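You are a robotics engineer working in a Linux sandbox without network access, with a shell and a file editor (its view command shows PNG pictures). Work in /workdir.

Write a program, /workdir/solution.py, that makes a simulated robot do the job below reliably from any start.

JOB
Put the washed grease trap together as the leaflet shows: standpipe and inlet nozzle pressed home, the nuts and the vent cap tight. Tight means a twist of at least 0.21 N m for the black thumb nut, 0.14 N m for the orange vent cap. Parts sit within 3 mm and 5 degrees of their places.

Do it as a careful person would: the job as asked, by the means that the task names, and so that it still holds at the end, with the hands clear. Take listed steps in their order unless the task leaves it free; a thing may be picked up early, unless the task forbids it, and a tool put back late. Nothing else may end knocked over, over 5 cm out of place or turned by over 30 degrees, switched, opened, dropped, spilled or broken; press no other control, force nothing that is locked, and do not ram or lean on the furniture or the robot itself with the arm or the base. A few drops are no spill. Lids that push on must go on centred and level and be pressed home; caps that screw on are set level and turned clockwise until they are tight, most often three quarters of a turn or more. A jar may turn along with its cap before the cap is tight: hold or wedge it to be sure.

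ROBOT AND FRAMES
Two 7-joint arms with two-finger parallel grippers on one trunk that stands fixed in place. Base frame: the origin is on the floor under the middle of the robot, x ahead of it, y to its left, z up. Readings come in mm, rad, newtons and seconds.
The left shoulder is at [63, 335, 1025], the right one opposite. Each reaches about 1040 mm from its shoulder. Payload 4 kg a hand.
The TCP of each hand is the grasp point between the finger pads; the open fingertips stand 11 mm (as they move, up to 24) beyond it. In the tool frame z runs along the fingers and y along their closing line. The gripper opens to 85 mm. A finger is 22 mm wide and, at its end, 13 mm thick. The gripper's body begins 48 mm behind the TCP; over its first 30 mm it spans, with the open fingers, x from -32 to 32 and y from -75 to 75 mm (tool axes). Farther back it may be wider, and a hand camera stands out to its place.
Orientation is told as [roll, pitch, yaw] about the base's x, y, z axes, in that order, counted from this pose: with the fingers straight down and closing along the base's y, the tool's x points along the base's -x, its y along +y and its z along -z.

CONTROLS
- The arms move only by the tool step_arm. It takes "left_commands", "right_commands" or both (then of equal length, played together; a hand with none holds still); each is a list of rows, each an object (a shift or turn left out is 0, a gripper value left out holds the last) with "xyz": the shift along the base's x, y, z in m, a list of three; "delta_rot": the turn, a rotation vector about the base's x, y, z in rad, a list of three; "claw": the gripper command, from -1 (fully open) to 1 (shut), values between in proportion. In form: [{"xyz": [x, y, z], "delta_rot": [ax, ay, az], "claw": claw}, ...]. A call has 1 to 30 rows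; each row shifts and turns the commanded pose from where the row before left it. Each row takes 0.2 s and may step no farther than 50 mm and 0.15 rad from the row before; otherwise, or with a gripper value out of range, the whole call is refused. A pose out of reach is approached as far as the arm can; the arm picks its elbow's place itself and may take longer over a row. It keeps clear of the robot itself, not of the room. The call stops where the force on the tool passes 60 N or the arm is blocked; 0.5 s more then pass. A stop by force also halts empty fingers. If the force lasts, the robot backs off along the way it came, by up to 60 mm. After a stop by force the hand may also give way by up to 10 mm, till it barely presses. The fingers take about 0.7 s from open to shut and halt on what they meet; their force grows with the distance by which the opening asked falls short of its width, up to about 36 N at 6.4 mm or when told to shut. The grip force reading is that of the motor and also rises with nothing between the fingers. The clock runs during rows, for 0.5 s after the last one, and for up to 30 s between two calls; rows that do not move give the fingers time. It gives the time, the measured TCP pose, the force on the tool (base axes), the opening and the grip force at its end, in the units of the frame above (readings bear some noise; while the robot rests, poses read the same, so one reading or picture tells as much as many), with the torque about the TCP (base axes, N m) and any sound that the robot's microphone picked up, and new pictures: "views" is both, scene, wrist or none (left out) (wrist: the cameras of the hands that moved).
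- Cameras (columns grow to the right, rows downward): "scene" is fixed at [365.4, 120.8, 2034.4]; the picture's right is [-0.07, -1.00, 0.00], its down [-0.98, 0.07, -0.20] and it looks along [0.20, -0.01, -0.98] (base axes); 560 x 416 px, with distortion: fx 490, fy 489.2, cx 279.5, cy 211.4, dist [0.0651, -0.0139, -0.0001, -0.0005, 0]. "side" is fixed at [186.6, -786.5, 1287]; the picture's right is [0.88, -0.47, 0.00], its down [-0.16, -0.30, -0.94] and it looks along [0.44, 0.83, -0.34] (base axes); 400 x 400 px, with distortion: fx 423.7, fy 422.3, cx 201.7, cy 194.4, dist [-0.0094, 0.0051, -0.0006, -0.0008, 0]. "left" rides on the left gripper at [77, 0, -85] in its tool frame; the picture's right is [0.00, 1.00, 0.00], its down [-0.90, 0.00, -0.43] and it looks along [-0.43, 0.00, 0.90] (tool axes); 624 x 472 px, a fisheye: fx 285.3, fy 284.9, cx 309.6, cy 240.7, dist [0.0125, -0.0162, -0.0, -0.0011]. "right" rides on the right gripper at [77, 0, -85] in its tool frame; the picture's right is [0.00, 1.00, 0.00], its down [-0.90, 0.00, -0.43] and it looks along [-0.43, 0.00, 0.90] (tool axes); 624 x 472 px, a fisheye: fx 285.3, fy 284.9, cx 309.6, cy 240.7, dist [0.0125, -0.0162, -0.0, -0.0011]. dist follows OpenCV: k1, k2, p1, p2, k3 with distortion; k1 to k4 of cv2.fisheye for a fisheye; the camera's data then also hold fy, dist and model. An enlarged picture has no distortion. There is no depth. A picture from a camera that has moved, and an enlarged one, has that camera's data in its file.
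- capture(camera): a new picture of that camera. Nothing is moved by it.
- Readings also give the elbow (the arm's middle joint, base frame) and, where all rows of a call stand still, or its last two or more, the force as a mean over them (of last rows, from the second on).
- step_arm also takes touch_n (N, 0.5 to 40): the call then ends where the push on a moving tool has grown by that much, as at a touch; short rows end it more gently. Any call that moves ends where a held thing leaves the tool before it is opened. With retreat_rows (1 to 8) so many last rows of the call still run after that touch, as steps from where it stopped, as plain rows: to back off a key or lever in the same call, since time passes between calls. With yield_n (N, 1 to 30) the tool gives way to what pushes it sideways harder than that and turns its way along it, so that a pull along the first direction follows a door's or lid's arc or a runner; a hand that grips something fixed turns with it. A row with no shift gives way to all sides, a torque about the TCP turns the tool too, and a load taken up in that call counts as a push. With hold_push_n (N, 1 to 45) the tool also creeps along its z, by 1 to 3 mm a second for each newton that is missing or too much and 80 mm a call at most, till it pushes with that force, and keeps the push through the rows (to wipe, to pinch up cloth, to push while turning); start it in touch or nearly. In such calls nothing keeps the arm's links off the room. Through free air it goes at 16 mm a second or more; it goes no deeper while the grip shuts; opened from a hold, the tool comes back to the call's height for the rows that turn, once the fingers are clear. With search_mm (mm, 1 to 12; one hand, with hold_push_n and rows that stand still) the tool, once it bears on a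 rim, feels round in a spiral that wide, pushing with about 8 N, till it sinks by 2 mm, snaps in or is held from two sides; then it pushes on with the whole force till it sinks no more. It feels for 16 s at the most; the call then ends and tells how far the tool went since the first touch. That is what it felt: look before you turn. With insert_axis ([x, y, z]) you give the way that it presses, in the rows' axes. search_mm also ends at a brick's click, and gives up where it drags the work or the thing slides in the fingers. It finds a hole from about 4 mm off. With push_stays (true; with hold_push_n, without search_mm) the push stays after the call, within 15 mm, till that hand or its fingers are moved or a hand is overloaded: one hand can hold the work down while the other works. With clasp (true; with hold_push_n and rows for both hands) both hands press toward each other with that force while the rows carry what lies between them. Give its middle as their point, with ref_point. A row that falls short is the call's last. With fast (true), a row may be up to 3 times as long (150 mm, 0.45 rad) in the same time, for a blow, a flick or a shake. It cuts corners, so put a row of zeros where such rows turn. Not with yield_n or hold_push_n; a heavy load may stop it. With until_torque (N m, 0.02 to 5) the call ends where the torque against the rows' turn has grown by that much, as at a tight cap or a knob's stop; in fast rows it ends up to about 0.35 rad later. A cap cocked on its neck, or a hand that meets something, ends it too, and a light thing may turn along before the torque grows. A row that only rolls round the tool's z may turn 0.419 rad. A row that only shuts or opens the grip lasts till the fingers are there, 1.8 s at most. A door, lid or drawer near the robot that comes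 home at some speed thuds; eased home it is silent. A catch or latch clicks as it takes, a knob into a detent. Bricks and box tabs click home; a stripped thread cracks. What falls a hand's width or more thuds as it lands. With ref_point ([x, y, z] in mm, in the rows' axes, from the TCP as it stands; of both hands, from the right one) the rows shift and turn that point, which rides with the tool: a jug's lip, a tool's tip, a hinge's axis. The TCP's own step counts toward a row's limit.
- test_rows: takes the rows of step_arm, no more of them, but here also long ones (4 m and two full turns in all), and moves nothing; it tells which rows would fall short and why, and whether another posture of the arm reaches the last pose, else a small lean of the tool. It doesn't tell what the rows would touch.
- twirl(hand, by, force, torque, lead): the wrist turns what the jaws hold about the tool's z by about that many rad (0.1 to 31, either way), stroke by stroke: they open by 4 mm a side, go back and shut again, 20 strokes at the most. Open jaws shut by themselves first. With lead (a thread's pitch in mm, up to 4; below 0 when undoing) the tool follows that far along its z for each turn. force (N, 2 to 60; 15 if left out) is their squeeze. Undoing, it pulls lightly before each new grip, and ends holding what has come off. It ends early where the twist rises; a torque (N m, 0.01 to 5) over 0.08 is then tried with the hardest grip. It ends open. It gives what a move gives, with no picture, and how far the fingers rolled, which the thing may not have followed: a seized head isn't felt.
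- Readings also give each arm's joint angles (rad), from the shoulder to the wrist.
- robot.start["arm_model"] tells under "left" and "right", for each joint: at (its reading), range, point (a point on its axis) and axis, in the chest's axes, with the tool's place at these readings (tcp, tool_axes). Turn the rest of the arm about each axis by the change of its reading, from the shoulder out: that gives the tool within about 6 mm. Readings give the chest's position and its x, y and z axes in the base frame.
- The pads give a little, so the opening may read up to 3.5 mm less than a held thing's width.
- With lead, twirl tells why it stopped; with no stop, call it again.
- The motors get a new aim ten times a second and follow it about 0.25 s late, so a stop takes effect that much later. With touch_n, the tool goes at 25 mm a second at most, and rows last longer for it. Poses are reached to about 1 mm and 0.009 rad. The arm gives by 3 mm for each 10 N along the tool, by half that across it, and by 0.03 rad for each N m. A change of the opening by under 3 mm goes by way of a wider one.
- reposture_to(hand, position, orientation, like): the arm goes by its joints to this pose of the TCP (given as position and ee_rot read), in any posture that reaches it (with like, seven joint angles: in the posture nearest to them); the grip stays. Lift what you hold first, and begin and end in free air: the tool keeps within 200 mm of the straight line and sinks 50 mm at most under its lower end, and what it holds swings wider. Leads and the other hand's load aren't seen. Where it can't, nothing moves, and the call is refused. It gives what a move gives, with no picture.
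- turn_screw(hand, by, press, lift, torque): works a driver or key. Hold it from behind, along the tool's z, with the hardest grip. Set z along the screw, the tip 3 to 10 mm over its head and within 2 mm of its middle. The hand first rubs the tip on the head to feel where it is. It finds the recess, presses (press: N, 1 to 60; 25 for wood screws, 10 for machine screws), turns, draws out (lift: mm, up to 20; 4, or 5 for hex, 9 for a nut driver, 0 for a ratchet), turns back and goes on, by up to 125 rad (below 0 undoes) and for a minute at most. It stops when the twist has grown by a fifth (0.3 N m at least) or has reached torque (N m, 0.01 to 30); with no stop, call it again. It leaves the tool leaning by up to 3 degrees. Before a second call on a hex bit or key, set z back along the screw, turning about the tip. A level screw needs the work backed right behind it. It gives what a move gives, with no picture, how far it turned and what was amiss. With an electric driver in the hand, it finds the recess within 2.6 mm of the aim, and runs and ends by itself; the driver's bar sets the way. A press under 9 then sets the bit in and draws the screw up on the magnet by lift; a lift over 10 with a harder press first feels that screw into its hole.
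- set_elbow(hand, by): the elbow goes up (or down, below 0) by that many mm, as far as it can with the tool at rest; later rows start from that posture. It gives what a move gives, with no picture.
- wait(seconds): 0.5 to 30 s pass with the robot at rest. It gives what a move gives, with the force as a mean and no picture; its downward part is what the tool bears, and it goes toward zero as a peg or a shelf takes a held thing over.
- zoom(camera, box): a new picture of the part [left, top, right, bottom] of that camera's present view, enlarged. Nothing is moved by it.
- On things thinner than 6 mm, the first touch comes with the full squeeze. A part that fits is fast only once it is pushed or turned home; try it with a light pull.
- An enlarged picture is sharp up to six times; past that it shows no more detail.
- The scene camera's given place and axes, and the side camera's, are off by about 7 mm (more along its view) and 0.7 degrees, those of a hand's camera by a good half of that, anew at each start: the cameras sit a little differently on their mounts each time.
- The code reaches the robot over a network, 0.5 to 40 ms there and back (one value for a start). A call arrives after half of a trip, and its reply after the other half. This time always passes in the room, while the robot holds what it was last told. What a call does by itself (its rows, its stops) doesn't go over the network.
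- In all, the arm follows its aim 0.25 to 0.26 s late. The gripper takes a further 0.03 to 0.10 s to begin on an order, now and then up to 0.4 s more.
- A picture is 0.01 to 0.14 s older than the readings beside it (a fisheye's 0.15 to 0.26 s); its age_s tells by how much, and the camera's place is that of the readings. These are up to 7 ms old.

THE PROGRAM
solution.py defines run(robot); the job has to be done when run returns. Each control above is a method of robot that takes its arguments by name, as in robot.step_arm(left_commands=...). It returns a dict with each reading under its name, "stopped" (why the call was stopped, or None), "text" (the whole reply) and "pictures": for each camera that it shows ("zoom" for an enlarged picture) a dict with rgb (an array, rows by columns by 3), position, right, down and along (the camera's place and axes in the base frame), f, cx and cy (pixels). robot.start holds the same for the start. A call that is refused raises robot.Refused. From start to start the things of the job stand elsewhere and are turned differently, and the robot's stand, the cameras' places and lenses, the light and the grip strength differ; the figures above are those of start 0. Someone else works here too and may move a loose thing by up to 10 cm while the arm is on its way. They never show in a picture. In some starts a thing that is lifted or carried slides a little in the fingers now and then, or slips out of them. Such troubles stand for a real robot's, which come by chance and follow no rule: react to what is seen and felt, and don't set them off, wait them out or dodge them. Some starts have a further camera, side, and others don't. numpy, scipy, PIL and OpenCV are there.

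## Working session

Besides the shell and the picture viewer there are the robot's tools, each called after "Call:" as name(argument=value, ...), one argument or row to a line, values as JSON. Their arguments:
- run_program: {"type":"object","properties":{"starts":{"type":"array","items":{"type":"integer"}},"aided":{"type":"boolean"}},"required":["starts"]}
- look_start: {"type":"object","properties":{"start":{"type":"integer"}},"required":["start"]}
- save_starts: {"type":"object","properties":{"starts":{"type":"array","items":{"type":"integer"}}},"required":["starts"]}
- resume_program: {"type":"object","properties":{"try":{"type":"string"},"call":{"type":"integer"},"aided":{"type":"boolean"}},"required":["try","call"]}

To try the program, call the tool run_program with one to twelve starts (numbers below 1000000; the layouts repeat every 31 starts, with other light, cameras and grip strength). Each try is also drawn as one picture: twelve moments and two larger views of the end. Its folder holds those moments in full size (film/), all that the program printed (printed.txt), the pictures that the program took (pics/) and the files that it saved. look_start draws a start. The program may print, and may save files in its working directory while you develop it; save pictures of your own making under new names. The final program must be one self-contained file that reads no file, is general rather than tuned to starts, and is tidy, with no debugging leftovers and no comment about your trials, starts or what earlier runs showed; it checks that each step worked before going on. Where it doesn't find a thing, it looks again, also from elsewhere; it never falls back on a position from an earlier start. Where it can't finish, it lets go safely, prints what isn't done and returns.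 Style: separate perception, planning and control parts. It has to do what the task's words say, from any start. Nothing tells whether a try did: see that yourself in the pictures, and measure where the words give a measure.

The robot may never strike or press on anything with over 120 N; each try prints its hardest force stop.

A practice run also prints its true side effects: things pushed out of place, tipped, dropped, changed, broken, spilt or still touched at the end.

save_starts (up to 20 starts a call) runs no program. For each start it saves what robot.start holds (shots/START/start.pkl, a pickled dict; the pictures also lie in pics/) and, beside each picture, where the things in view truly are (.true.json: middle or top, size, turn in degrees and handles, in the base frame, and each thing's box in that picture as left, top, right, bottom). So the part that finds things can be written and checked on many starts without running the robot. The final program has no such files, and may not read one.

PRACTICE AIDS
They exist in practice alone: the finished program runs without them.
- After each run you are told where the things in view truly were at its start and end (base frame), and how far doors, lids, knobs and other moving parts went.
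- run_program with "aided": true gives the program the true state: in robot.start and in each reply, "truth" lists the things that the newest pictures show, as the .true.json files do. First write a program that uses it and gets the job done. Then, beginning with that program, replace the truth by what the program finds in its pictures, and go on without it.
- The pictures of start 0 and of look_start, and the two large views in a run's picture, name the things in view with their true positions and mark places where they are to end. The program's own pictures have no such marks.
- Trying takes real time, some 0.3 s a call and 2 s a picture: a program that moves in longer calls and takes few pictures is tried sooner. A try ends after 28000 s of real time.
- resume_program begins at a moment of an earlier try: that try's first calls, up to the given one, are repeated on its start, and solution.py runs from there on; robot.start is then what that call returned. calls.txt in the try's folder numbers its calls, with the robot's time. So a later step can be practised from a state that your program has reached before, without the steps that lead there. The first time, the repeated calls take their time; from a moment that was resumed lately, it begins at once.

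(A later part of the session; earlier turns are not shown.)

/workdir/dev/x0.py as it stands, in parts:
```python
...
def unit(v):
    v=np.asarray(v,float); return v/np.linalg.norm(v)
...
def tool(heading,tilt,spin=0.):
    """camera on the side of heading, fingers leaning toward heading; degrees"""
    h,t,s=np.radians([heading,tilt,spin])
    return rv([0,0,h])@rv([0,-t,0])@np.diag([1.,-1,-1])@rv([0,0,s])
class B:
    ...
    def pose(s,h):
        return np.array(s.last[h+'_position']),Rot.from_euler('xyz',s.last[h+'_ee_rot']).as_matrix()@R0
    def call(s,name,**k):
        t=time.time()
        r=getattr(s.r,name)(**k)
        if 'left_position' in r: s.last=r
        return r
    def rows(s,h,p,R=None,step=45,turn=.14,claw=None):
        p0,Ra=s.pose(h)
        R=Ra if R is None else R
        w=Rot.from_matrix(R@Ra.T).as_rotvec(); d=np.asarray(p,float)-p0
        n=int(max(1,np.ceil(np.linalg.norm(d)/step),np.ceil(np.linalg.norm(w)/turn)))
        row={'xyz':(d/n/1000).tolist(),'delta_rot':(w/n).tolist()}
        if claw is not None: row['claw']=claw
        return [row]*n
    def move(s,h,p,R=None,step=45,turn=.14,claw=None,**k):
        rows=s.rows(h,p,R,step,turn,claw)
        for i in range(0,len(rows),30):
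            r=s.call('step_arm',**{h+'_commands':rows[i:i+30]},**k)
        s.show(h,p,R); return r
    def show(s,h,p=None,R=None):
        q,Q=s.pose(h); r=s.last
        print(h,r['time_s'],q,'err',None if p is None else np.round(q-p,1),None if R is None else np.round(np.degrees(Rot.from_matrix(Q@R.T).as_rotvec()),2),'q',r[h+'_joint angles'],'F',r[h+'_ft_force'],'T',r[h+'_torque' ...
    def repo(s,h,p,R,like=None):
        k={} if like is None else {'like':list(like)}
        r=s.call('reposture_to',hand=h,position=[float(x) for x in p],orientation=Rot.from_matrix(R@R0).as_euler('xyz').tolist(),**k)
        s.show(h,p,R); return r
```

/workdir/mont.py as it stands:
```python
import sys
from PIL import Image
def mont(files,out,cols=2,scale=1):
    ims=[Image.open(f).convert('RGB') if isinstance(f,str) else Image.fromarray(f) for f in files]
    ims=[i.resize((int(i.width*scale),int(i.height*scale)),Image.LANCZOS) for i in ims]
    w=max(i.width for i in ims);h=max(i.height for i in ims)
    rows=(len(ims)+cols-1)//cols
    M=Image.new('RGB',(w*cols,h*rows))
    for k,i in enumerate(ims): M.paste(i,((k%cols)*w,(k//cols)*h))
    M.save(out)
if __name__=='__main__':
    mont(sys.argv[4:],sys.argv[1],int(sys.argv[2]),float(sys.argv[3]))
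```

Call:
run_program(
  starts=[1],
)

```text
start 1: the program ran to its end; ended at 24 s after 16 calls; force stops 0; side effects: none; picture: runs/004_start1/film.png
truly, at the start (base frame, mm): steel grease trap tank middle [599.0, 16.0, 912.0], turned -93.0 degrees; green baffle middle [582.0, -193.0, 901.0], turned -90.0 degrees; yellow baffle middle [582.0, -283.0, 901.0], turned -90.0 degrees; green baffle middle [582.0, -238.0, 901.0], turned -90.0 degrees; red siphon bell middle [654.0, -513.0, 866.0], turned 173.0 degrees; steel strainer basket middle [732.0, -250.0, 875.0], turned 0.0 degrees; grey trap lid middle [710.0, 365.0, 859.0], turned -90.0 degrees; white standpipe middle [741.0, -361.0, 888.0], turned -61.0 degrees; black thumb nut middle [511.0, 297.0, 852.0], turned 102.0 degrees; black thumb nut middle [540.0, 354.0, 852.0], turned -108.0 degrees; black thumb nut middle [566.0, 476.0, 852.0], turned 24.0 degrees; black thumb nut middle [615.0, 605.0, 848.0], turned 87.0 degrees; blue inlet nozzle middle [558.0, -338.0, 871.0], turned 77.0 degrees; orange vent cap middle [550.0, 587.0, 849.0], turned -168.0 degrees
truly, at the end (base frame, mm): steel grease trap tank middle [599.0, 16.0, 912.0], turned -93.0 degrees; green baffle middle [582.0, -193.0, 901.0], turned -90.0 degrees; yellow baffle middle [582.0, -283.0, 901.0], turned -90.0 degrees; green baffle middle [582.0, -238.0, 901.0], turned -90.0 degrees; red siphon bell middle [654.0, -513.0, 866.0], turned 173.0 degrees; steel strainer basket middle [732.0, -250.0, 875.0], turned 0.0 degrees; grey trap lid middle [710.0, 365.0, 859.0], turned -90.0 degrees; white standpipe middle [741.0, -361.0, 888.0], turned -61.0 degrees; black thumb nut middle [511.0, 297.0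, 852.0], turned 102.0 degrees; black thumb nut middle [540.0, 354.0, 852.0], turned -108.0 degrees; black thumb nut middle [566.0, 476.0, 852.0], turned 24.0 degrees; black thumb nut middle [615.0, 605.0, 848.0], turned 87.0 degrees; blue inlet nozzle middle [558.0, -338.0, 871.0], turned 77.0 degrees; orange vent cap middle [550.0, 587.0, 849.0], turned -168.0 degrees; blue draining tray middle [652.0, 365.0, 846.0], turned -90.0 degrees; grey draining tray middle [642.0, -295.0, 857.0], turned -90.0 degrees

left_ee_rot: [0.0, 0.173, -3.14]
left_ft_force: [-0.1, -0.3, 0.1]
left_torque: [-0.03, 0.02, -0.01]
left_gripper_width: 85.1
left_grasp_force: 0.0
left_joint angles: [-0.051, 0.066, 0.173, 1.473, -0.049, 1.435, 0.223]
left_elbow: [87.9, 336.1, 1445.3]
right_position: [539.9, -19.8, 1100.4]
right_ee_rot: [-0.005, 0.267, -3.14]
right_ft_force: [0.1, -0.5, -0.5]
right_torque: [0.02, 0.03, 0.01]
right_gripper_width: 85.1
right_grasp_force: 0.1
right_joint angles: [0.483, 0.489, -0.316, 1.1, 0.33, 1.377, -0.78]
right_elbow: [237.4, -243.4, 1400.3]
right joints allow a turn about the tool's z of: [2.443, -4.189]
chest position: [0.0, 0.1, 1024.8]
chest axes: [[1.0, 0.0, 0.0], [0.0, 1.0, 0.0], [0.0, 0.0, 1.0]] 11.735758543014526
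0.51 times; it has an f, cx and cy of its own {'position': array([ 592.2,  -20.8, 1202.9]), 'right': array([ 0.0029, -1.    , -0.0044]), 'down': array([-0.9847, -0.0035,  0.1743]), 'along': array([-0.1743,  0.0037, -0.9847]), 'f': 145.5, 'cx': 311.8, 'cy': 311.8, 'age_s': 0.217} 12.612130165100098
1.51 times; it has an f, cx and cy of its own {'position': array([ 592.3,  -20.8, 1202.9]), 'right': array([ 0.0029, -1.    , -0.0044]), 'down': array([-0.9847, -0.0035,  0.1743]), 'along': array([-0.1743,  0.0037, -0.9847]), 'f': 430.8, 'cx': 305.7, 'cy': 446.3, 'age_s': 0.227} 13.520020961761475
2.15 times; it has an f, cx and cy of its own {'position': array([ 592.3,  -20.9, 1202.9]), 'right': array([ 0.0029, -1.    , -0.0044]), 'down': array([-0.9847, -0.0035,  0.1744]), 'along': array([-0.1744,  0.0037, -0.9847]), 'f': 613.4, 'cx': 623.0, 'cy': 498.5, 'age_s': 0.214} 14.290514707565308
2.22 times; it has an f, cx and cy of its own {'position': array([ 592.3,  -20.9, 1202.9]), 'right': array([ 0.0028, -1.    , -0.0044]), 'down': array([-0.9847, -0.0035,  0.1744]), 'along': array([-0.1744,  0.0037, -0.9847]), 'f': 634.2, 'cx': 23.0, 'cy': 500.0, 'age_s': 0.211} 15.13647985458374
right 19.3 [ 519.9 -251.5 1080.5] err [-0.1 -1.5  0.5] [ 0.   -0.01  0.32] q [-0.007, 0.201, -0.257, 1.562, 0.122, 1.131, -0.271] F [0.7, 0.4, 0.8] T [-0.04, 0.03, 0.03] w 85.1 0.1 None
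right 22.1 [ 500.2 -448.8  999.8] err [ 0.2  1.2 -0.2] [ 0.32 -0.09 -0.01] q [-1.267, 0.625, -0.805, 1.681, -0.408, 1.066, 1.817] F [0.4, 0.0, -0.1] T [0.02, 0.02, -0.02] w 85.1 0.1 None
left 23.7 [600.1 381.2 999.4] err [ 0.1  1.2 -0.6] [ 0.    0.16 -0.09] q [-0.021, 0.414, 0.138, 1.522, -0.113, 0.956, 0.195] F [-0.2, -0.4, 0.5] T [0.01, 0.0, 0.01] w 85.1 0.1 None
24.194491147994995
```

```bash
cd /workdir; grep -v -E '^(left|right)_|^chest' runs/004_start1/printed.txt | cut -c1-400 | head -24; ls runs/004_start1/pics/*.png; python3 mont.py v/a.png 3 1 $(ls runs/004_start1/pics/*.png | tail -n +6 | head -12)
```

```text
/workdir/runs/004_start1 ['.link', 'solution.py', 'printed.txt', 'pics'] True 2
left 7.5 [ 449.4  399.7 1149.9] err [-0.6 -0.3 -0.1] [-0.    0.09  0.09] q [-0.051, 0.065, 0.173, 1.473, -0.049, 1.435, 0.223] F [0.3, -0.3, 0.3] T [-0.01, 0.01, 0.03] w 85.1 0.0 None
time_s: 7.5
3.6059296131134033
right 14.8 [ 449.7 -300.1 1150.5] err [-0.3 -0.1  0.5] [ 0.   -0.03  0.21] q [-0.093, 0.061, -0.192, 1.478, 0.03, 1.429, -0.096] F [0.3, 0.9, -0.2] T [0.0, 0.03, 0.03] w 85.1 0.1 None
{'stopped': None, 'text': 'right hand would fall short: row 3, 4, 5 (row 3: joint 4, 6 at its end (1 is at the shoulder); short by 21.0 mm and 0.017 rad; no clear posture reaches the last pose from here)', 'right hand would fall short': 'row 3, 4, 5 (row 3: joint 4, 6 at its end (1 is at the shoulder); short by 21.0 mm and 0.017 rad; no clear posture reaches the last pose from here)', 'pictures': 
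right 16.7 [ 540.5  -20.2 1099.4] err [ 0.5 -0.2 -0.6] [-0.28  0.28 -0.45] q [0.49, 0.503, -0.312, 1.079, 0.332, 1.401, -0.787] F [0.8, -0.4, -0.5] T [0.0, -0.01, 0.01] w 85.1 0.0 None
right 17.4 [ 539.9  -19.8 1100.4] err [-0.1  0.2  0.4] [ 0.28 -0.3   0.17] q [0.483, 0.489, -0.316, 1.1, 0.33, 1.377, -0.78] F [0.1, -0.5, -0.5] T [0.02, 0.03, 0.01] w 85.1 0.1 None
time_s: 17.4
right joints allow a turn about the tool's z of: [2.443, -4.189]
0.51 times; it has an f, cx and cy of its own {'position': array([ 592.2,  -20.8, 1202.9]), 'right': array([ 0.0029, -1.    , -0.0044]), 'down': array([-0.9847, -0.0035,  0.1743]), 'along': array([-0.1743,  0.0037, -0.9847]), 'f': 145.5, 'cx': 311.8, 'cy': 311.8, 'age_s': 0.217} 12.612130165100098
1.51 times; it has an f, cx and cy of its own {'position': array([ 592.3,  -20.8, 1202.9]), 'right': array([ 0.0029, -1.    , -0.0044]), 'down': array([-0.9847, -0.0035,  0.1743]), 'along': array([-0.1743,  0.0037, -0.9847]), 'f': 430.8, 'cx': 305.7, 'cy': 446.3, 'age_s': 0.227} 13.520020961761475
2.15 times; it has an f, cx and cy of its own {'position': array([ 592.3,  -20.9, 1202.9]), 'right': array([ 0.0029, -1.    , -0.0044]), 'down': array([-0.9847, -0.0035,  0.1744]), 'along': array([-0.1744,  0.0037, -0.9847]), 'f': 613.4, 'cx': 623.0, 'cy': 498.5, 'age_s': 0.214} 14.290514707565308
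2.22 times; it has an f, cx and cy of its own {'position': array([ 592.3,  -20.9, 1202.9]), 'right': array([ 0.0028, -1.    , -0.0044]), 'down': array([-0.9847, -0.0035,  0.1744]), 'along': array([-0.1744,  0.0037, -0.9847]), 'f': 634.2, 'cx': 23.0, 'cy': 500.0, 'age_s': 0.211} 15.13647985458374
right 19.3 [ 519.9 -251.5 1080.5] err [-0.1 -1.5  0.5] [ 0.   -0.01  0.32] q [-0.007, 0.201, -0.257, 1.562, 0.122, 1.131, -0.271] F [0.7, 0.4, 0.8] T [-0.04, 0.03, 0.03] w 85.1 0.1 None
right 22.1 [ 500.2 -448.8  999.8] err [ 0.2  1.2 -0.2] [ 0.32 -0.09 -0.01] q [-1.267, 0.625, -0.805, 1.681, -0.408, 1.066, 1.817] F [0.4, 0.0, -0.1] T [0.02, 0.02, -0.02] w 85.1 0.1 None
left 23.7 [600.1 381.2 999.4] err [ 0.1  1.2 -0.6] [ 0.    0.16 -0.09] q [-0.021, 0.414, 0.138, 1.522, -0.113, 0.956, 0.195] F [-0.2, -0.4, 0.5] T [0.01, 0.0, 0.01] w 85.1 0.1 None
24.194491147994995
runs/004_start1/pics/000_left.png
runs/004_start1/pics/000_right.png
runs/004_start1/pics/000_scene.png
runs/004_start1/pics/000_side.png
runs/004_start1/pics/006_right.png
runs/004_start1/pics/007_right.png
runs/004_start1/pics/008_zoom.png
runs/004_start1/pics/009_zoom.png
runs/004_start1/pics/010_zoom.png
runs/004_start1/pics/011_zoom.png
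runs/004_start1/pics/012_right.png
runs/004_start1/pics/013_right.png
runs/004_start1/pics/015_zoom.png
runs/004_start1/pics/016_left.png
runs/004_start1/pics/017_zoom.png
runs/004_start1/pics/018_side.png
runs/004_start1/pics/019_scene.png
```

View /workdir/v/a.png

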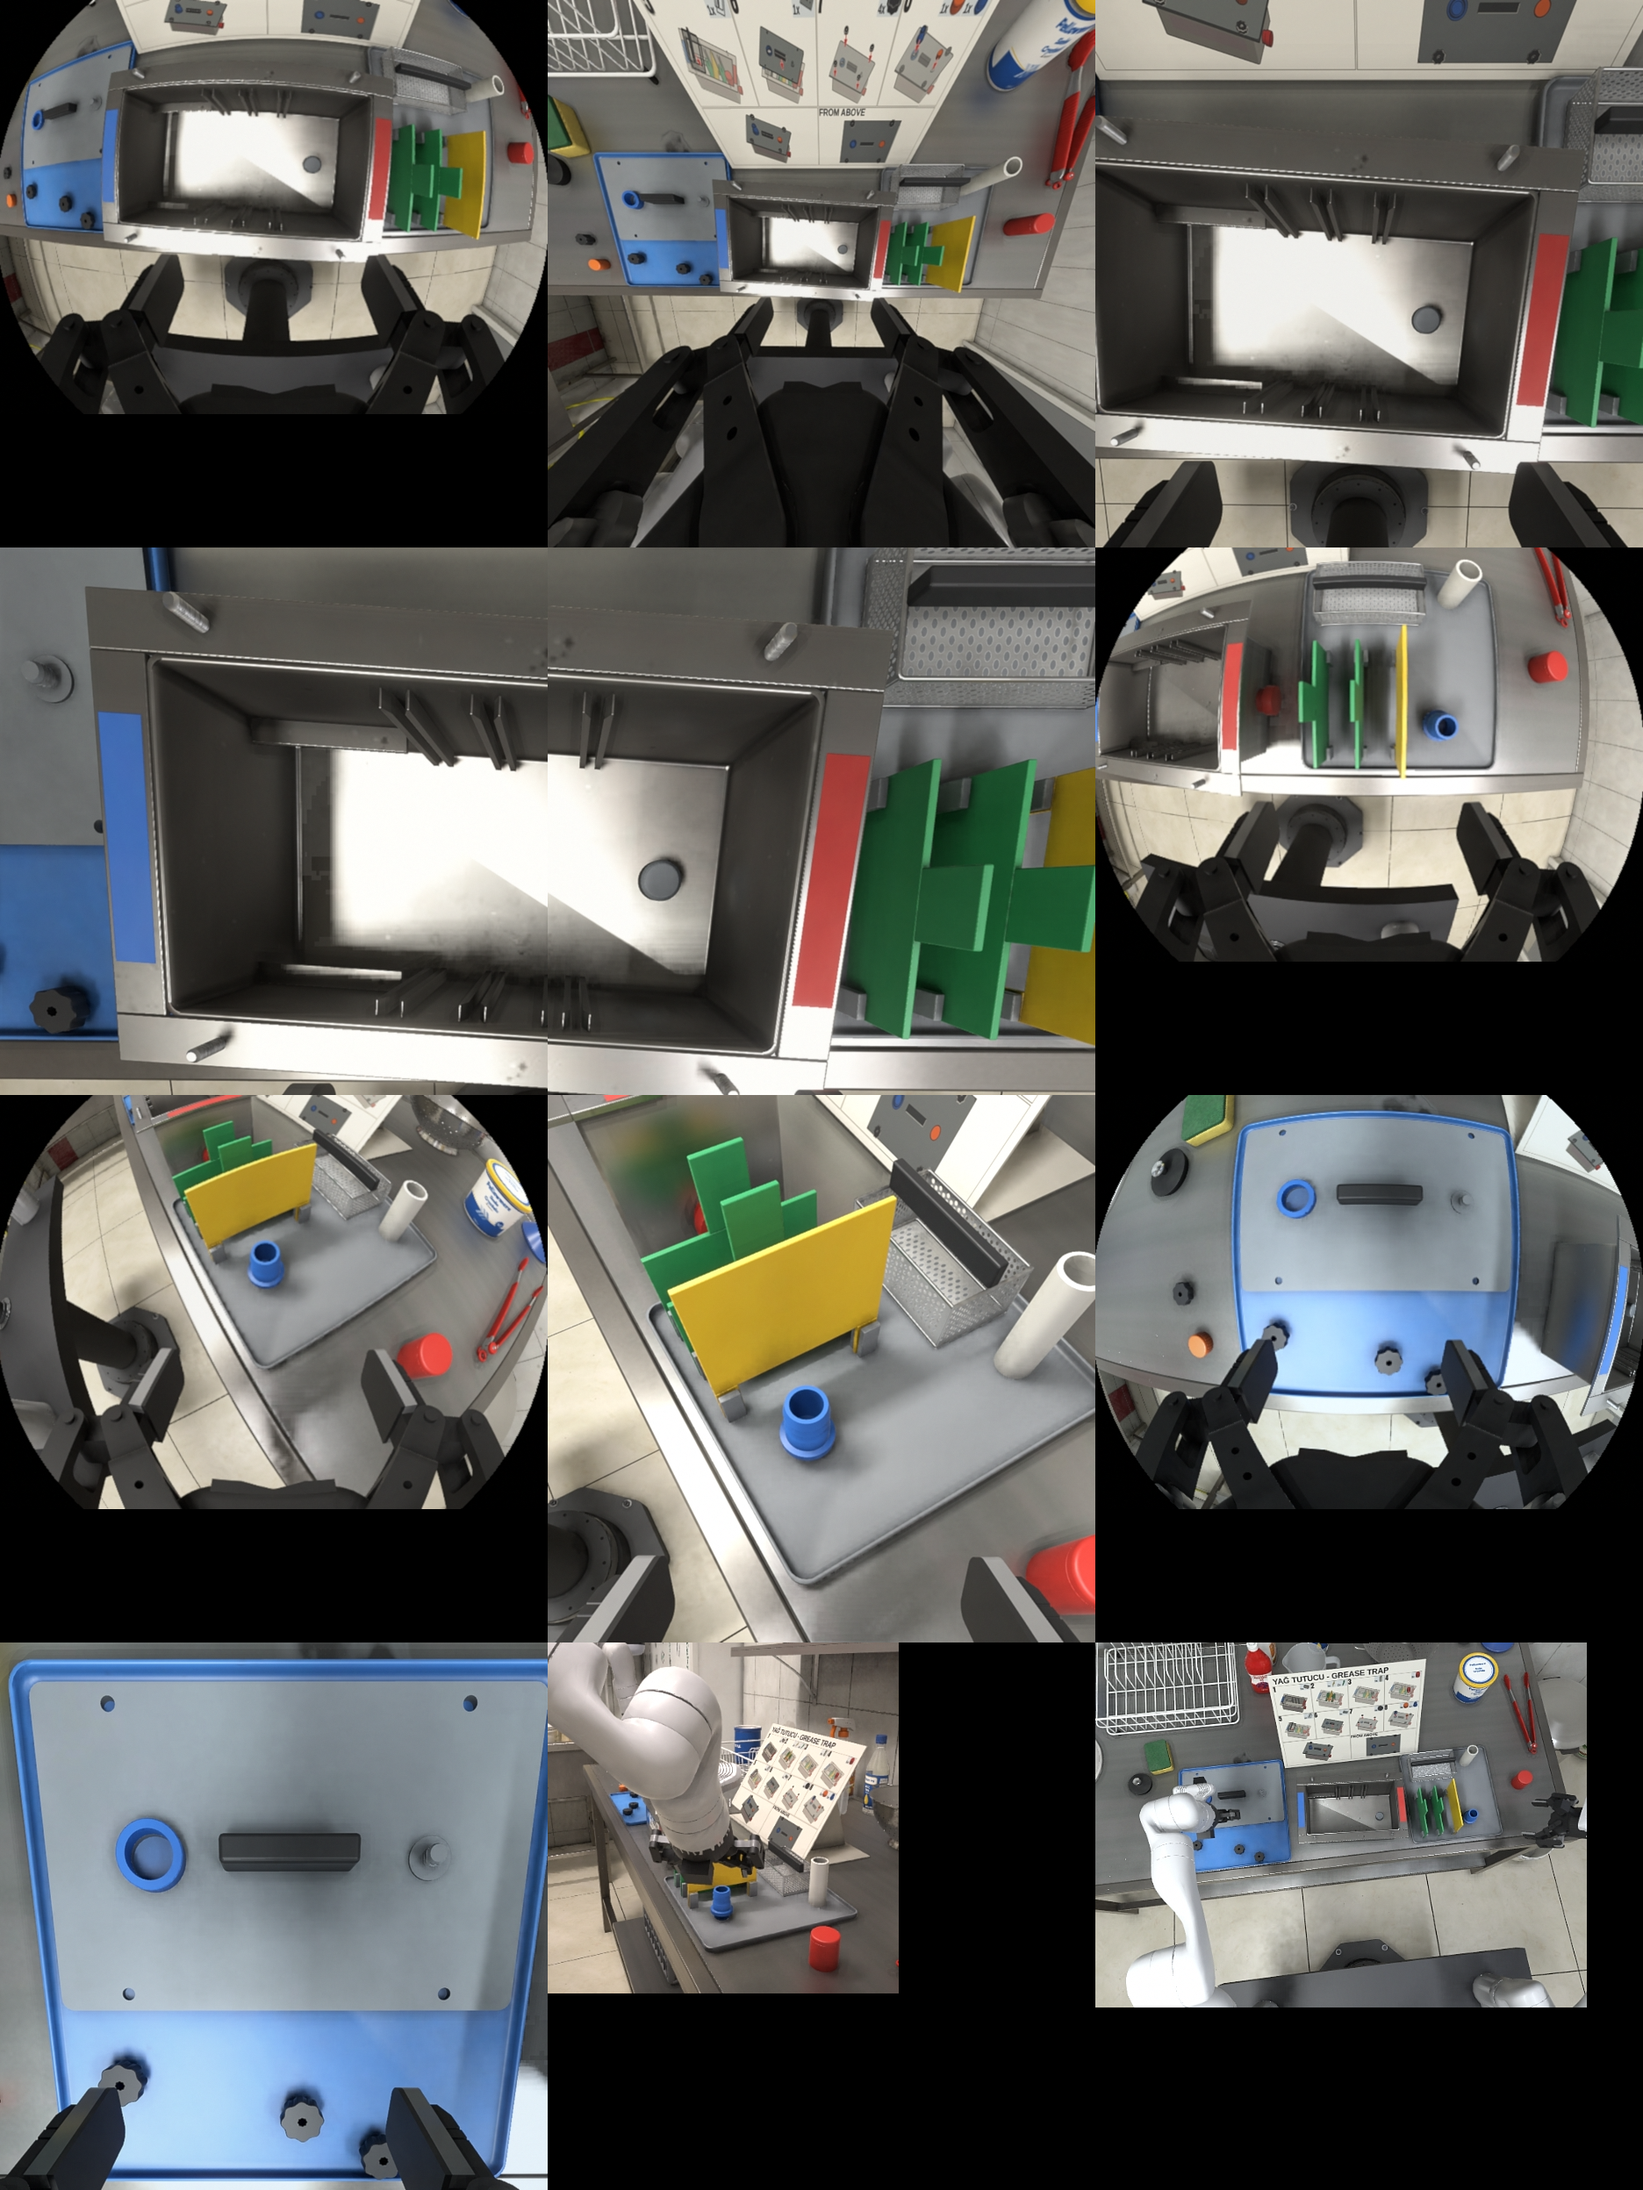

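```bash
cd /workdir; cat dev/x0.py - > solution.py <<'E'
def campose(target,dist,heading,tilt,spin=0):
    R=tool(heading,tilt,spin)
    look=R@unit([-0.43,0,0.9028])
    return np.asarray(target,float)-dist*look-R@np.array([77,0,-85.]),R
def run(robot):
    b=B(robot); log=[]
    def shot(h,tag,box=[156,85,468,397]):
        b.call('wait',seconds=0.7)
        r=robot.zoom(camera=h,box=box)
        log.append(dict(tag=tag,hand=h,pic=r['pictures']['zoom'],pose=b.pose(h)))
    def view(h,tag,target,dist,heading,tilt,spin=0,box=[125,55,495,425]):
        p,R=campose(target,dist,heading,tilt,spin)
        t=robot.test_rows(**{h+'_commands':b.rows(h,p,R,step=100,turn=.3)})['text']
        if 'short' in t and 'no row' not in t.lower(): print(tag,t)
        b.move(h,p,R); shot(h,tag,box)
    b.repo('left',[400,450,1150],tool(0,10))
    b.repo('right',[450,-300,1150],tool(0,10))
    b.move('right',[520,-20,1100],tool(0,15))
    for i in range(3):
        b.call('wait',seconds=0.5); b.show('right',[520,-20,1100],tool(0,15))
    for i in range(3):
        b.call('step_arm',right_commands=[{}]); b.show('right',[520,-20,1100],tool(0,15))
    for i in range(3):
        b.call('step_arm',right_commands=[{'xyz':[0.001,0,0]}]); b.show('right',[520,-20,1100],tool(0,15))
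    T=[599,16,960]
    for hd,ti,sp,d in [(0,25,0,260),(30,45,0,260),(30,20,70,260),(30,20,-70,260),(30,15,150,280),(60,55,0,250),(0,55,0,250),(20,8,0,230)]:
        view('right','tank',T,d,hd,ti,sp)
    b.move('right',[500,-300,1150],tool(0,20))
    for hd,ti,sp,d in [(0,25,0,250),(60,55,0,260),(-30,50,0,260),(0,55,0,260)]:
        view('right','baffles',[582,-238,920],d,hd,ti,sp,[156,85,468,397])
    for hd,ti,sp,d in [(0,25,0,240),(50,45,0,240),(-30,40,0,260)]:
        view('right','basket',[732,-280,890],d,hd,ti,sp,[200,130,420,350])
    b.move('right',[500,-400,1100],tool(0,20))
    for hd,ti,sp,d in [(0,25,0,220),(80,65,0,220)]:
        view('right','nozzle',[558,-338,870],d,hd,ti,sp,[250,180,370,300])
    for hd,ti,sp,d in [(0,25,0,220),(-20,65,0,220)]:
        view('right','bell',[654,-513,866],d,hd,ti,sp,[250,180,370,300])
    b.move('right',[400,-500,1150],tool(0,20))
    for hd,ti,sp,d in [(0,25,0,260),(-30,45,0,260),(-30,20,70,260),(-30,20,-70,260),(-30,15,-150,280),(-60,55,0,250)]:
        view('left','tank',T,d,hd,ti,sp)
    b.move('left',[500,350,1120],tool(0,20))
    for hd,ti,sp,d in [(0,25,0,250),(40,55,0,250),(-40,55,0,250),(0,65,0,230)]:
        view('left','lid',[710,365,850],d,hd,ti,sp)
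    for hd,ti,sp,d in [(0,25,0,200),(20,70,0,200)]:
        view('left','nut',[590,595,850],d,hd,ti,sp,[230,160,390,320])
    pickle.dump(log,open('log.pkl','wb'))
E
```

```text
(no output)
```

Call:
run_program(
  starts=[1],
)

```text
start 1: the program ran to its end; ended at 129 s after 140 calls; force stops 0; side effects: none; picture: runs/005_start1/film.png
truly, at the start (base frame, mm): steel grease trap tank middle [599.0, 16.0, 912.0], turned -93.0 degrees; green baffle middle [582.0, -193.0, 901.0], turned -90.0 degrees; yellow baffle middle [582.0, -283.0, 901.0], turned -90.0 degrees; green baffle middle [582.0, -238.0, 901.0], turned -90.0 degrees; red siphon bell middle [654.0, -513.0, 866.0], turned 173.0 degrees; steel strainer basket middle [732.0, -250.0, 875.0], turned 0.0 degrees; grey trap lid middle [710.0, 365.0, 859.0], turned -90.0 degrees; white standpipe middle [741.0, -361.0, 888.0], turned -61.0 degrees; black thumb nut middle [511.0, 297.0, 852.0], turned 102.0 degrees; black thumb nut middle [540.0, 354.0, 852.0], turned -108.0 degrees; black thumb nut middle [566.0, 476.0, 852.0], turned 24.0 degrees; black thumb nut middle [615.0, 605.0, 848.0], turned 87.0 degrees; blue inlet nozzle middle [558.0, -338.0, 871.0], turned 77.0 degrees; orange vent cap middle [550.0, 587.0, 849.0], turned -168.0 degrees
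truly, at the end (base frame, mm): steel grease trap tank middle [599.0, 16.0, 912.0], turned -93.0 degrees; green baffle middle [582.0, -193.0, 901.0], turned -90.0 degrees; yellow baffle middle [582.0, -283.0, 901.0], turned -90.0 degrees; green baffle middle [582.0, -238.0, 901.0], turned -90.0 degrees; red siphon bell middle [654.0, -513.0, 866.0], turned 173.0 degrees; steel strainer basket middle [732.0, -250.0, 875.0], turned 0.0 degrees; grey trap lid middle [710.0, 365.0, 859.0], turned -90.0 degrees; white standpipe middle [741.0, -361.0, 888.0], turned -61.0 degrees; black thumb nut middle [511.0, 297.0, 852.0], turned 102.0 degrees; black thumb nut middle [540.0, 354.0, 852.0], turned -108.0 degrees; black thumb nut middle [566.0, 476.0, 852.0], turned 24.0 degrees; black thumb nut middle [615.0, 605.0, 848.0], turned 87.0 degrees; blue inlet nozzle middle [558.0, -338.0, 871.0], turned 77.0 degrees; orange vent cap middle [557.0, 649.0, 849.0], turned -179.0 degrees; blue draining tray middle [652.0, 365.0, 846.0], turned -90.0 degrees; sink plug middle [780.0, 640.0, 858.0], turned 0.0 degrees
8, 1.9] T [-1.39, -0.27, -1.09] w 85.1 0.1 None
left 79.7 [ 528.4   53.2 1087.6] err [-0.2 -3.4 -2.9] [ 1.62 -0.44  1.73] q [0.382, 0.112, -0.213, 1.906, 0.304, 0.367, -0.321] F [0.7, 0.3, -0.6] T [-0.01, 0.01, -0.04] w 85.1 0.0 None
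left 83.5 [ 558.8   22.  1111.6] err [10.8 14.3  6.8] [-4.87  1.6   0.42] q [0.138, 0.461, -0.63, 1.208, 0.258, 1.176, 1.002] F [9.3, 20.2, 6.7] T [-2.87, 1.52, -0.55] w 85.1 0.2 None
left 88.8 [ 569.8   50.8 1097.8] err [-10.9 -13.5  -7. ] [-1.75  3.62 -3.53] q [0.382, 0.433, -0.106, 1.189, -0.049, 1.218, -1.11] F [0.3, 0.5, 0.3] T [0.0, 0.04, -0.02] w 85.1 0.0 None
left 92.8 [ 541.    73.7 1111.7] err [ 0.2 -1.  -0.6] [0.4  0.23 0.3 ] q [0.614, 0.37, 0.208, 1.222, -0.098, 1.302, -2.517] F [-0.3, 0.0, -0.8] T [-0.01, 0.01, 0.02] w 85.1 0.0 None
left 99.6 [ 550.5  102.7 1065.6] err [ 0.4  2.  -0.1] [ 0.01 -0.14 -0.12] q [-0.871, 0.721, -1.431, 1.915, 0.176, 0.325, 0.695] F [-0.5, -0.3, 0.1] T [0.02, 0.03, 0.01] w 85.1 0.0 None
left 103.3 [ 500.6  350.  1119.8] err [ 0.6  0.  -0.2] [-0.    0.23  0.21] q [-1.04, 0.173, -1.143, 1.597, 0.199, 1.131, -0.127] F [0.1, 0.9, -0.4] T [-0.02, 0.0, -0.01] w 85.1 0.1 None
left 105.6 [677.3 365.1 990.5] err [-0.9  0.1  0.1] [-0.16 -0.1  -0.05] q [-0.557, 0.632, -0.826, 1.464, 0.651, 0.841, -0.41] F [-0.2, 0.6, 0.3] T [0.01, -0.01, 0.0] w 85.1 0.1 None
left 110.0 [635.2 302.2 955.3] err [ 0.1  0.  -0.4] [-0.07  0.08 -0.2 ] q [0.737, 0.592, 0.396, 1.901, 1.297, 0.656, -2.217] F [0.4, -0.4, -0.5] T [-0.02, -0.01, 0.01] w 85.1 0.1 None
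left 115.5 [635.8 428.2 956. ] err [0.7 0.4 0.3] [-0.02 -0.28  0.44] q [-1.244, 0.984, -1.154, 1.747, 3.081, -0.417, -1.847] F [-0.5, 0.4, -0.2] T [-0.01, 0.03, 0.01] w 85.1 0.0 None
left 118.9 [607.6 364.6 920.8] err [-0.5 -0.4 -0.9] [ 0.24  0.08 -0.37] q [-0.909, 1.124, -1.225, 2.416, 2.768, 1.21, -2.026] F [-0.4, 0.2, 0.2] T [0.05, -0.01, 0.04] w 85.1 0.1 None
left 123.0 [559.1 593.8 940.1] err [ 1.3 -1.2 -0.3] [-0.26  0.02  0.08] q [-1.339, 0.918, -1.36, 1.663, 1.012, 0.918, -0.22] F [-0.4, -0.5, 0.4] T [0.03, 0.05, 0.0] w 85.1 0.0 None
nut left hand would fall short: row 3 (row 3: joint 4 at its end (1 is at the shoulder); short by 7.0 mm and 0.07 rad; no clear posture reaches the last pose from here; it does with the tool turned by [0.0, -0.192, -0.175] rad about the base axes)
left 127.3 [512.1 568.4 895.8] err [3.6 3.1 4.7] [-0.59  2.99 -1.76] q [-1.485, 1.625, -1.506, 2.531, 2.813, 1.389, -1.475] F [-0.1, 0.0, -1.3] T [-0.02, 0.0, -0.04] w 85.1 0.0 None
```

```bash
cd /workdir; cut -c1-260 runs/005_start1/printed.txt | head -46 | sed 's/  */ /g'; python3 - <<'E'
import pickle,mont
L=pickle.load(open('runs/005_start1/log.pkl','rb'))
mont.mont([l['pic']['rgb'] for l in L if l['tag']=='tank'],'v/a.png',4,0.7)
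mont.mont([l['pic']['rgb'] for l in L if l['tag']!='tank'],'v/b.png',5,0.6)
print([(i,l['tag']) for i,l in enumerate(L)])
E
```

```text
left 6.9 [ 400. 449.7 1149.9] err [ 0. -0.3 -0.1] [-0.11 -0.08 0. ] q [-0.073, -0.019, 0.323, 1.56, -0.063, 1.438, 0.4] F [0.3, -0.3, 0.3] T [-0.01, 0.01, 0.03] w 85.1 0.0 None
right 14.2 [ 449.8 -300.1 1150. ] err [-0.2 -0.1 0. ] [ 0. -0.03 0.02] q [-0.093, 0.063, -0.192, 1.478, 0.03, 1.429, -0.101] F [0.1, 0.9, -0.3] T [0.0, 0.01, 0.03] w 85.1 0.1 None
right 16.9 [ 520.1 -21.6 1101.5] err [ 0.1 -1.6 1.5] [ 0.17 0.16 -0.05] q [0.483, 0.454, -0.335, 1.154, 0.328, 1.374, -0.81] F [1.0, -0.2, -0.5] T [-0.03, 0.01, 0.0] w 85.1 0.0 None
right 17.9 [ 520.1 -21.6 1101.4] err [ 0.1 -1.6 1.4] [ 0.17 0.16 -0.05] q [0.483, 0.454, -0.335, 1.154, 0.328, 1.375, -0.81] F [0.5, -0.3, -0.3] T [-0.01, -0.02, 0.01] w 85.1 0.0 None
right 18.9 [ 520.1 -21.6 1101.4] err [ 0.1 -1.6 1.4] [ 0.17 0.16 -0.05] q [0.483, 0.454, -0.335, 1.154, 0.328, 1.375, -0.81] F [-0.2, 0.4, -0.2] T [0.03, -0.01, -0.01] w 85.1 0.2 None
right 19.9 [ 520.1 -21.6 1101.4] err [ 0.1 -1.6 1.4] [ 0.17 0.16 -0.05] q [0.483, 0.454, -0.335, 1.154, 0.328, 1.375, -0.81] F [0.3, 0.2, 0.4] T [0.03, 0.01, 0.02] w 85.1 0.1 None
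right 21.4 [ 520.2 -20.5 1100.2] err [ 0.2 -0.5 0.2] [ 0.11 0.16 -0.06] q [0.487, 0.456, -0.335, 1.154, 0.33, 1.374, -0.812] F [0.3, -0.2, 0.0] T [0.0, -0.01, 0.03] w 85.1 0.1 None
right 22.1 [ 520.2 -20.6 1100.3] err [ 0.2 -0.6 0.3] [ 0.17 0.16 -0.05] q [0.485, 0.456, -0.335, 1.154, 0.33, 1.374, -0.812] F [0.6, 0.7, 0.4] T [0.0, -0.02, 0.01] w 85.1 0.1 None
right 22.9 [ 520.2 -20.6 1100.3] err [ 0.2 -0.6 0.3] [ 0.17 0.16 -0.05] q [0.485, 0.456, -0.335, 1.154, 0.33, 1.374, -0.812] F [0.0, -0.6, 0.1] T [0.04, 0.01, -0.01] w 85.1 0.0 None
right 23.6 [ 521.4 -20.8 1100.4] err [ 1.4 -0.8 0.4] [ 0.17 0.16 -0.05] q [0.485, 0.457, -0.333, 1.15, 0.33, 1.374, -0.81] F [-0.8, -0.3, -0.1] T [-0.01, -0.01, 0.01] w 85.1 0.0 None
right 24.3 [ 522.5 -19.8 1100.2] err [2.5 0.2 0.2] [ 0.17 0.16 -0.05] q [0.487, 0.463, -0.333, 1.143, 0.33, 1.375, -0.81] F [0.3, -0.1, 0.3] T [-0.02, -0.01, 0.0] w 85.1 0.2 None
right 25.0 [ 523.6 -19.8 1100.1] err [3.6 0.2 0.1] [ 0.17 0.16 -0.05] q [0.485, 0.464, -0.333, 1.141, 0.33, 1.375, -0.808] F [-1.0, -0.2, 0.0] T [0.0, 0.04, 0.0] w 85.1 0.1 None
right 25.9 [ 566.5 16.1 1111.1] err [-0.8 0.1 0.7] [-0.21 0.02 -0.19] q [0.593, 0.506, -0.281, 1.091, 0.473, 1.279, -0.895] F [0.5, 0.2, -0.6] T [-0.02, -0.01, 0.03] w 85.1 0.1 None
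right 28.6 [ 528.8 -24. 1090.1] err [ 0.2 0.6 -0.4] [-0.16 -0.13 0.2 ] q [0.243, 0.159, -0.422, 1.859, 0.398, 0.379, -0.419] F [1.2, 0.5, -0.3] T [-0.01, 0.02, 0.03] w 85.1 0.0 None
right 32.4 [ 580.4 -33. 1105.6] err [-0.3 -0.7 0.8] [-0.13 -0.02 -0.41] q [0.398, 0.45, -0.204, 1.154, 0.115, 1.197, -1.295] F [-0.6, -0.5, -1.2] T [0.03, 0.01, 0.03] w 85.1 0.1 None
right 37.7 [ 548.4 24.9 1105.1] err [0.4 0.6 0.3] [-0.26 0.04 0.11] q [0.265, 0.552, -0.74, 1.115, 0.499, 1.279, 0.813] F [0.2, 1.0, 0.5] T [-0.01, -0.06, -0.03] w 85.1 0.0 None
right 43.2 [ 541.5 -43.6 1112.4] err [ 0.7 -0.9 0.1] [-0.18 -0.21 0.26] q [-0.068, 0.792, -1.52, 1.14, 0.984, 1.621, 3.065] F [-0.2, 0.3, -0.6] T [-0.02, -0.03, 0.0] w 85.1 0.1 None
tank right hand would fall short: row 1, 2, 3, 4, 5, 6, 7, 8, 9, 10, 11 (row 1: joint 6, 7 at its end (1 is at the shoulder); short by 1.0 mm and 0.052 rad; another posture of the arm reaches the last pose)
right 45.6 [ 542.4 -45.8 1108.8] err [-7.7 22.9 43.1] [ 53.82 74.8 -135.12] q [0.024, 1.103, -2.089, 1.239, 1.55, 2.011, 3.06] F [0.3, 0.1, -0.4] T [0.05, 0.01, -0.01] w 85.1 0.0 None
tank right hand would fall short: row 1, 2, 3, 4, 5, 6, 7 (row 1: joint 6, 7 at its end (1 is at the shoulder); short by 12.0 mm and 0.279 rad; another posture of the arm reaches the last pose)
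right 47.5 [ 542.2 -45.8 1108.7] err [ 41. -61.8 43. ] [ 69.01 30.68 -87.11] q [0.045, 1.121, -2.119, 1.232, 1.587, 2.049, 3.061] F [0.0, -0.2, 0.4] T [0.01, 0.02, 0.0] w 85.1 0.1 None
tank right hand would fall short: row 1, 2, 3, 4, 5, 6, 7, 8 (row 1: joint 6, 7 at its end (1 is at the shoulder); short by 12.0 mm and 0.279 rad; another posture of the arm reaches the last pose)
right 49.5 [ 542.2 -45.8 1108.7] err [-61.1 -63.4 24.2] [ 29.47 4.07 -124.92] q [0.045, 1.119, -2.117, 1.232, 1.587, 2.049, 3.061] F [0.2, 0.1, -0.4] T [-0.01, 0.0, -0.02] w 85.1 0.0 None
right 51.4 [ 540.9 -46.7 1108.6] err [ 40.9 253.3 -41.4] [ 39.03 7.04 -101.48] q [0.04, 1.119, -2.119, 1.246, 1.585, 2.047, 3.06] F [0.3, -0.4, -0.3] T [-0.01, 0.02, 0.0] w 85.1 0.1 None
baffles right hand would fall short: row 1, 2, 3, 4, 5, 6, 7 (row 1: joint 6, 7 at its end (1 is at the shoulder); short by 27.0 mm and 0.279 rad; another posture of the arm reaches the last pose)
right 52.1 [ 539.5 -47.6 1107.6] err [-10.7 190.4 47.2] [ 43.47 10.44 -99.8 ] q [0.037, 1.121, -2.121, 1.255, 1.581, 2.046, 3.054] F [0.0, -0.3, -1.5] T [-0.01, -0.06, 0.0] w 85.1 0.0 None
baffles right hand would fall short: row 1, 2, 3, 4, 5, 6, 7, 8, 9, 10 (row 1: joint 6, 7 at its end (1 is at the shoulder); short by 28.0 mm and 0.279 rad; another posture of the arm reaches the last pose)
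right 54.1 [ 539.3 -49.5 1107.7] err [ 8.6 277.4 73.3] [ 53.23 73.86 -134.59] q [0.03, 1.122, -2.124, 1.26, 1.578, 2.046, 3.063] F [0.3, -0.9, 0.6] T [0.01, -0.01, -0.04] w 85.1 0.0 None
baffles right hand would fall short: row 1, 2, 3, 4, 5, 6 (row 1: joint 6, 7 at its end (1 is at the shoulder); short by 25.0 mm and 0.262 rad; another posture of the arm reaches the last pose)
right 56.0 [ 538.8 -50.3 1107. ] err [ 36.8 141.5 64.1] [ 65.31 8.82 -62.33] q [0.03, 1.121, -2.119, 1.265, 1.578, 2.047, 3.06] F [0.0, 0.5, 0.6] T [0.01, 0.03, -0.02] w 85.1 0.0 None
baffles right hand would fall short: row 1, 2, 3, 4, 5, 6, 7 (row 1: joint 6, 7 at its end (1 is at the shoulder); short by 28.0 mm and 0.279 rad; another posture of the arm reaches the last pose)
right 58.0 [ 536.5 -52.1 1105.9] err [ 57.2 185.9 71.5] [ 68.38 29.87 -85.35] q [0.026, 1.119, -2.117, 1.283, 1.576, 2.049, 3.06] F [0.1, 0.9, -0.6] T [0.02, -0.02, 0.0] w 85.1 0.1 None
basket right hand would fall short: row 1, 2, 3, 4, 5, 6, 7 (row 1: joint 6, 7 at its end (1 is at the shoulder); short by 41.0 mm and 0.262 rad; another posture of the arm reaches the last pose)
right 60.0 [ 536.5 -53. 1104.5] err [-163.6 227. 84.1] [ 43.2 9.51 -98.63] q [0.023, 1.122, -2.119, 1.288, 1.574, 2.047, 3.056] F [0.3, -0.1, -0.3] T [0.01, -0.03, 0.03] w 85.1 0.1 None
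basket right hand would fall short: row 1, 2, 3, 4, 5, 6, 7, 8, 9 (row 1: joint 6, 7 at its end (1 is at the shoulder); short by 36.0 mm and 0.314 rad; another posture of the arm reaches the last pose)
right 61.9 [ 536.4 -53. 1104.6] err [-147.7 284.1 103. ] [ 52.4 54.37 -133.65] q [0.024, 1.121, -2.119, 1.288, 1.574, 2.049, 3.058] F [-0.7, -0.5, 0.0] T [0.0, 0.01, 0.02] w 85.1 0.0 None
basket right hand would fall short: row 1, 2, 3, 4, 5 (row 1: joint 6, 7 at its end (1 is at the shoulder); short by 49.0 mm and 0.297 rad; another posture of the arm reaches the last pose)
right 63.9 [ 536.2 -54.2 1103.5] err [-135.5 191. 76.4] [ 55.83 4.08 -64.58] q [0.017, 1.124, -2.121, 1.304, 1.576, 2.044, 3.06] F [0.4, 0.5, -0.9] T [-0.02, 0.0, 0.01] w 85.1 0.0 None
right 65.8 [ 534.7 -56. 1102.6] err [ 34.7 344. 2.6] [ 39.13 5.92 -99.62] q [0.012, 1.124, -2.122, 1.314, 1.573, 2.044, 3.053] F [0.1, 0.1, 0.5] T [0.0, -0.02, -0.02] w 85.1 0.0 None
nozzle right hand would fall short: row 1, 2, 3, 4, 5, 6, 7 (row 1: joint 6, 7 at its end (1 is at the shoulder); short by 42.0 mm and 0.262 rad; another posture of the arm reaches the last pose)
right 66.5 [ 533.4 -56.9 1101.4] err [ 7.5 281.1 121. ] [ 42.98 9.11 -97.44] q [0.012, 1.124, -2.119, 1.316, 1.569, 2.047, 3.06] F [0.7, 0.6, 0.1] T [0.0, -0.03, 0.0] w 85.1 0.0 None
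nozzle right hand would fall short: row 1, 2, 3, 4, 5, 6, 7, 8, 9, 10, 11 (row 1: joint 6, 7 at its end (1 is at the shoulder); short by 36.0 mm and 0.279 rad; another posture of the arm reaches the last pose)
right 68.5 [ 533.4 -57.8 1101.7] err [ -8. 374.3 167.7] [ 44.27 98.59 -138.25] q [0.009, 1.124, -2.121, 1.319, 1.567, 2.047, 3.06] F [0.2, 0.5, -0.2] T [0.01, 0.0, 0.02] w 85.1 0.0 None
bell right hand would fall short: row 1, 2, 3, 4, 5, 6, 7 (row 1: joint 6, 7 at its end (1 is at the shoulder); short by 67.0 mm and 0.262 rad; another posture of the arm reaches the last pose)
right 70.4 [ 533. -59.9 1100.4] err [-88.9 453.1 124. ] [ 43.26 8.87 -96.78] q [0.0, 1.126, -2.124, 1.337, 1.567, 2.044, 3.061] F [0.5, -0.5, 0.1] T [-0.01, 0.01, 0.01] w 85.1 0.0 None
bell right hand would fall short: row 1, 2, 3, 4, 5, 6 (row 1: joint 6, 7 at its end (1 is at the shoulder); short by 72.0 mm and 0.279 rad; another posture of the arm reaches the last pose)
[(0, 'tank'), (1, 'tank'), (2, 'tank'), (3, 'tank'), (4, 'tank'), (5, 'tank'), (6, 'tank'), (7, 'tank'), (8, 'baffles'), (9, 'baffles'), (10, 'baffles'), (11, 'baffles'), (12, 'basket'), (13, 'basket'), (14, 'basket'), (15, 'nozzle'), (16, 'nozzle'), (17, 'bell'), (18, 'bell'), (19, 'tank'), (20, 'tank'), (21, 'tank'), (22, 'tank'), (23, 'tank'), (24, 'tank'), (25, 'lid'), (26, 'lid'), (27, 'lid'), (28, 'lid'), (29, 'nut'), (30, 'nut')]
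```

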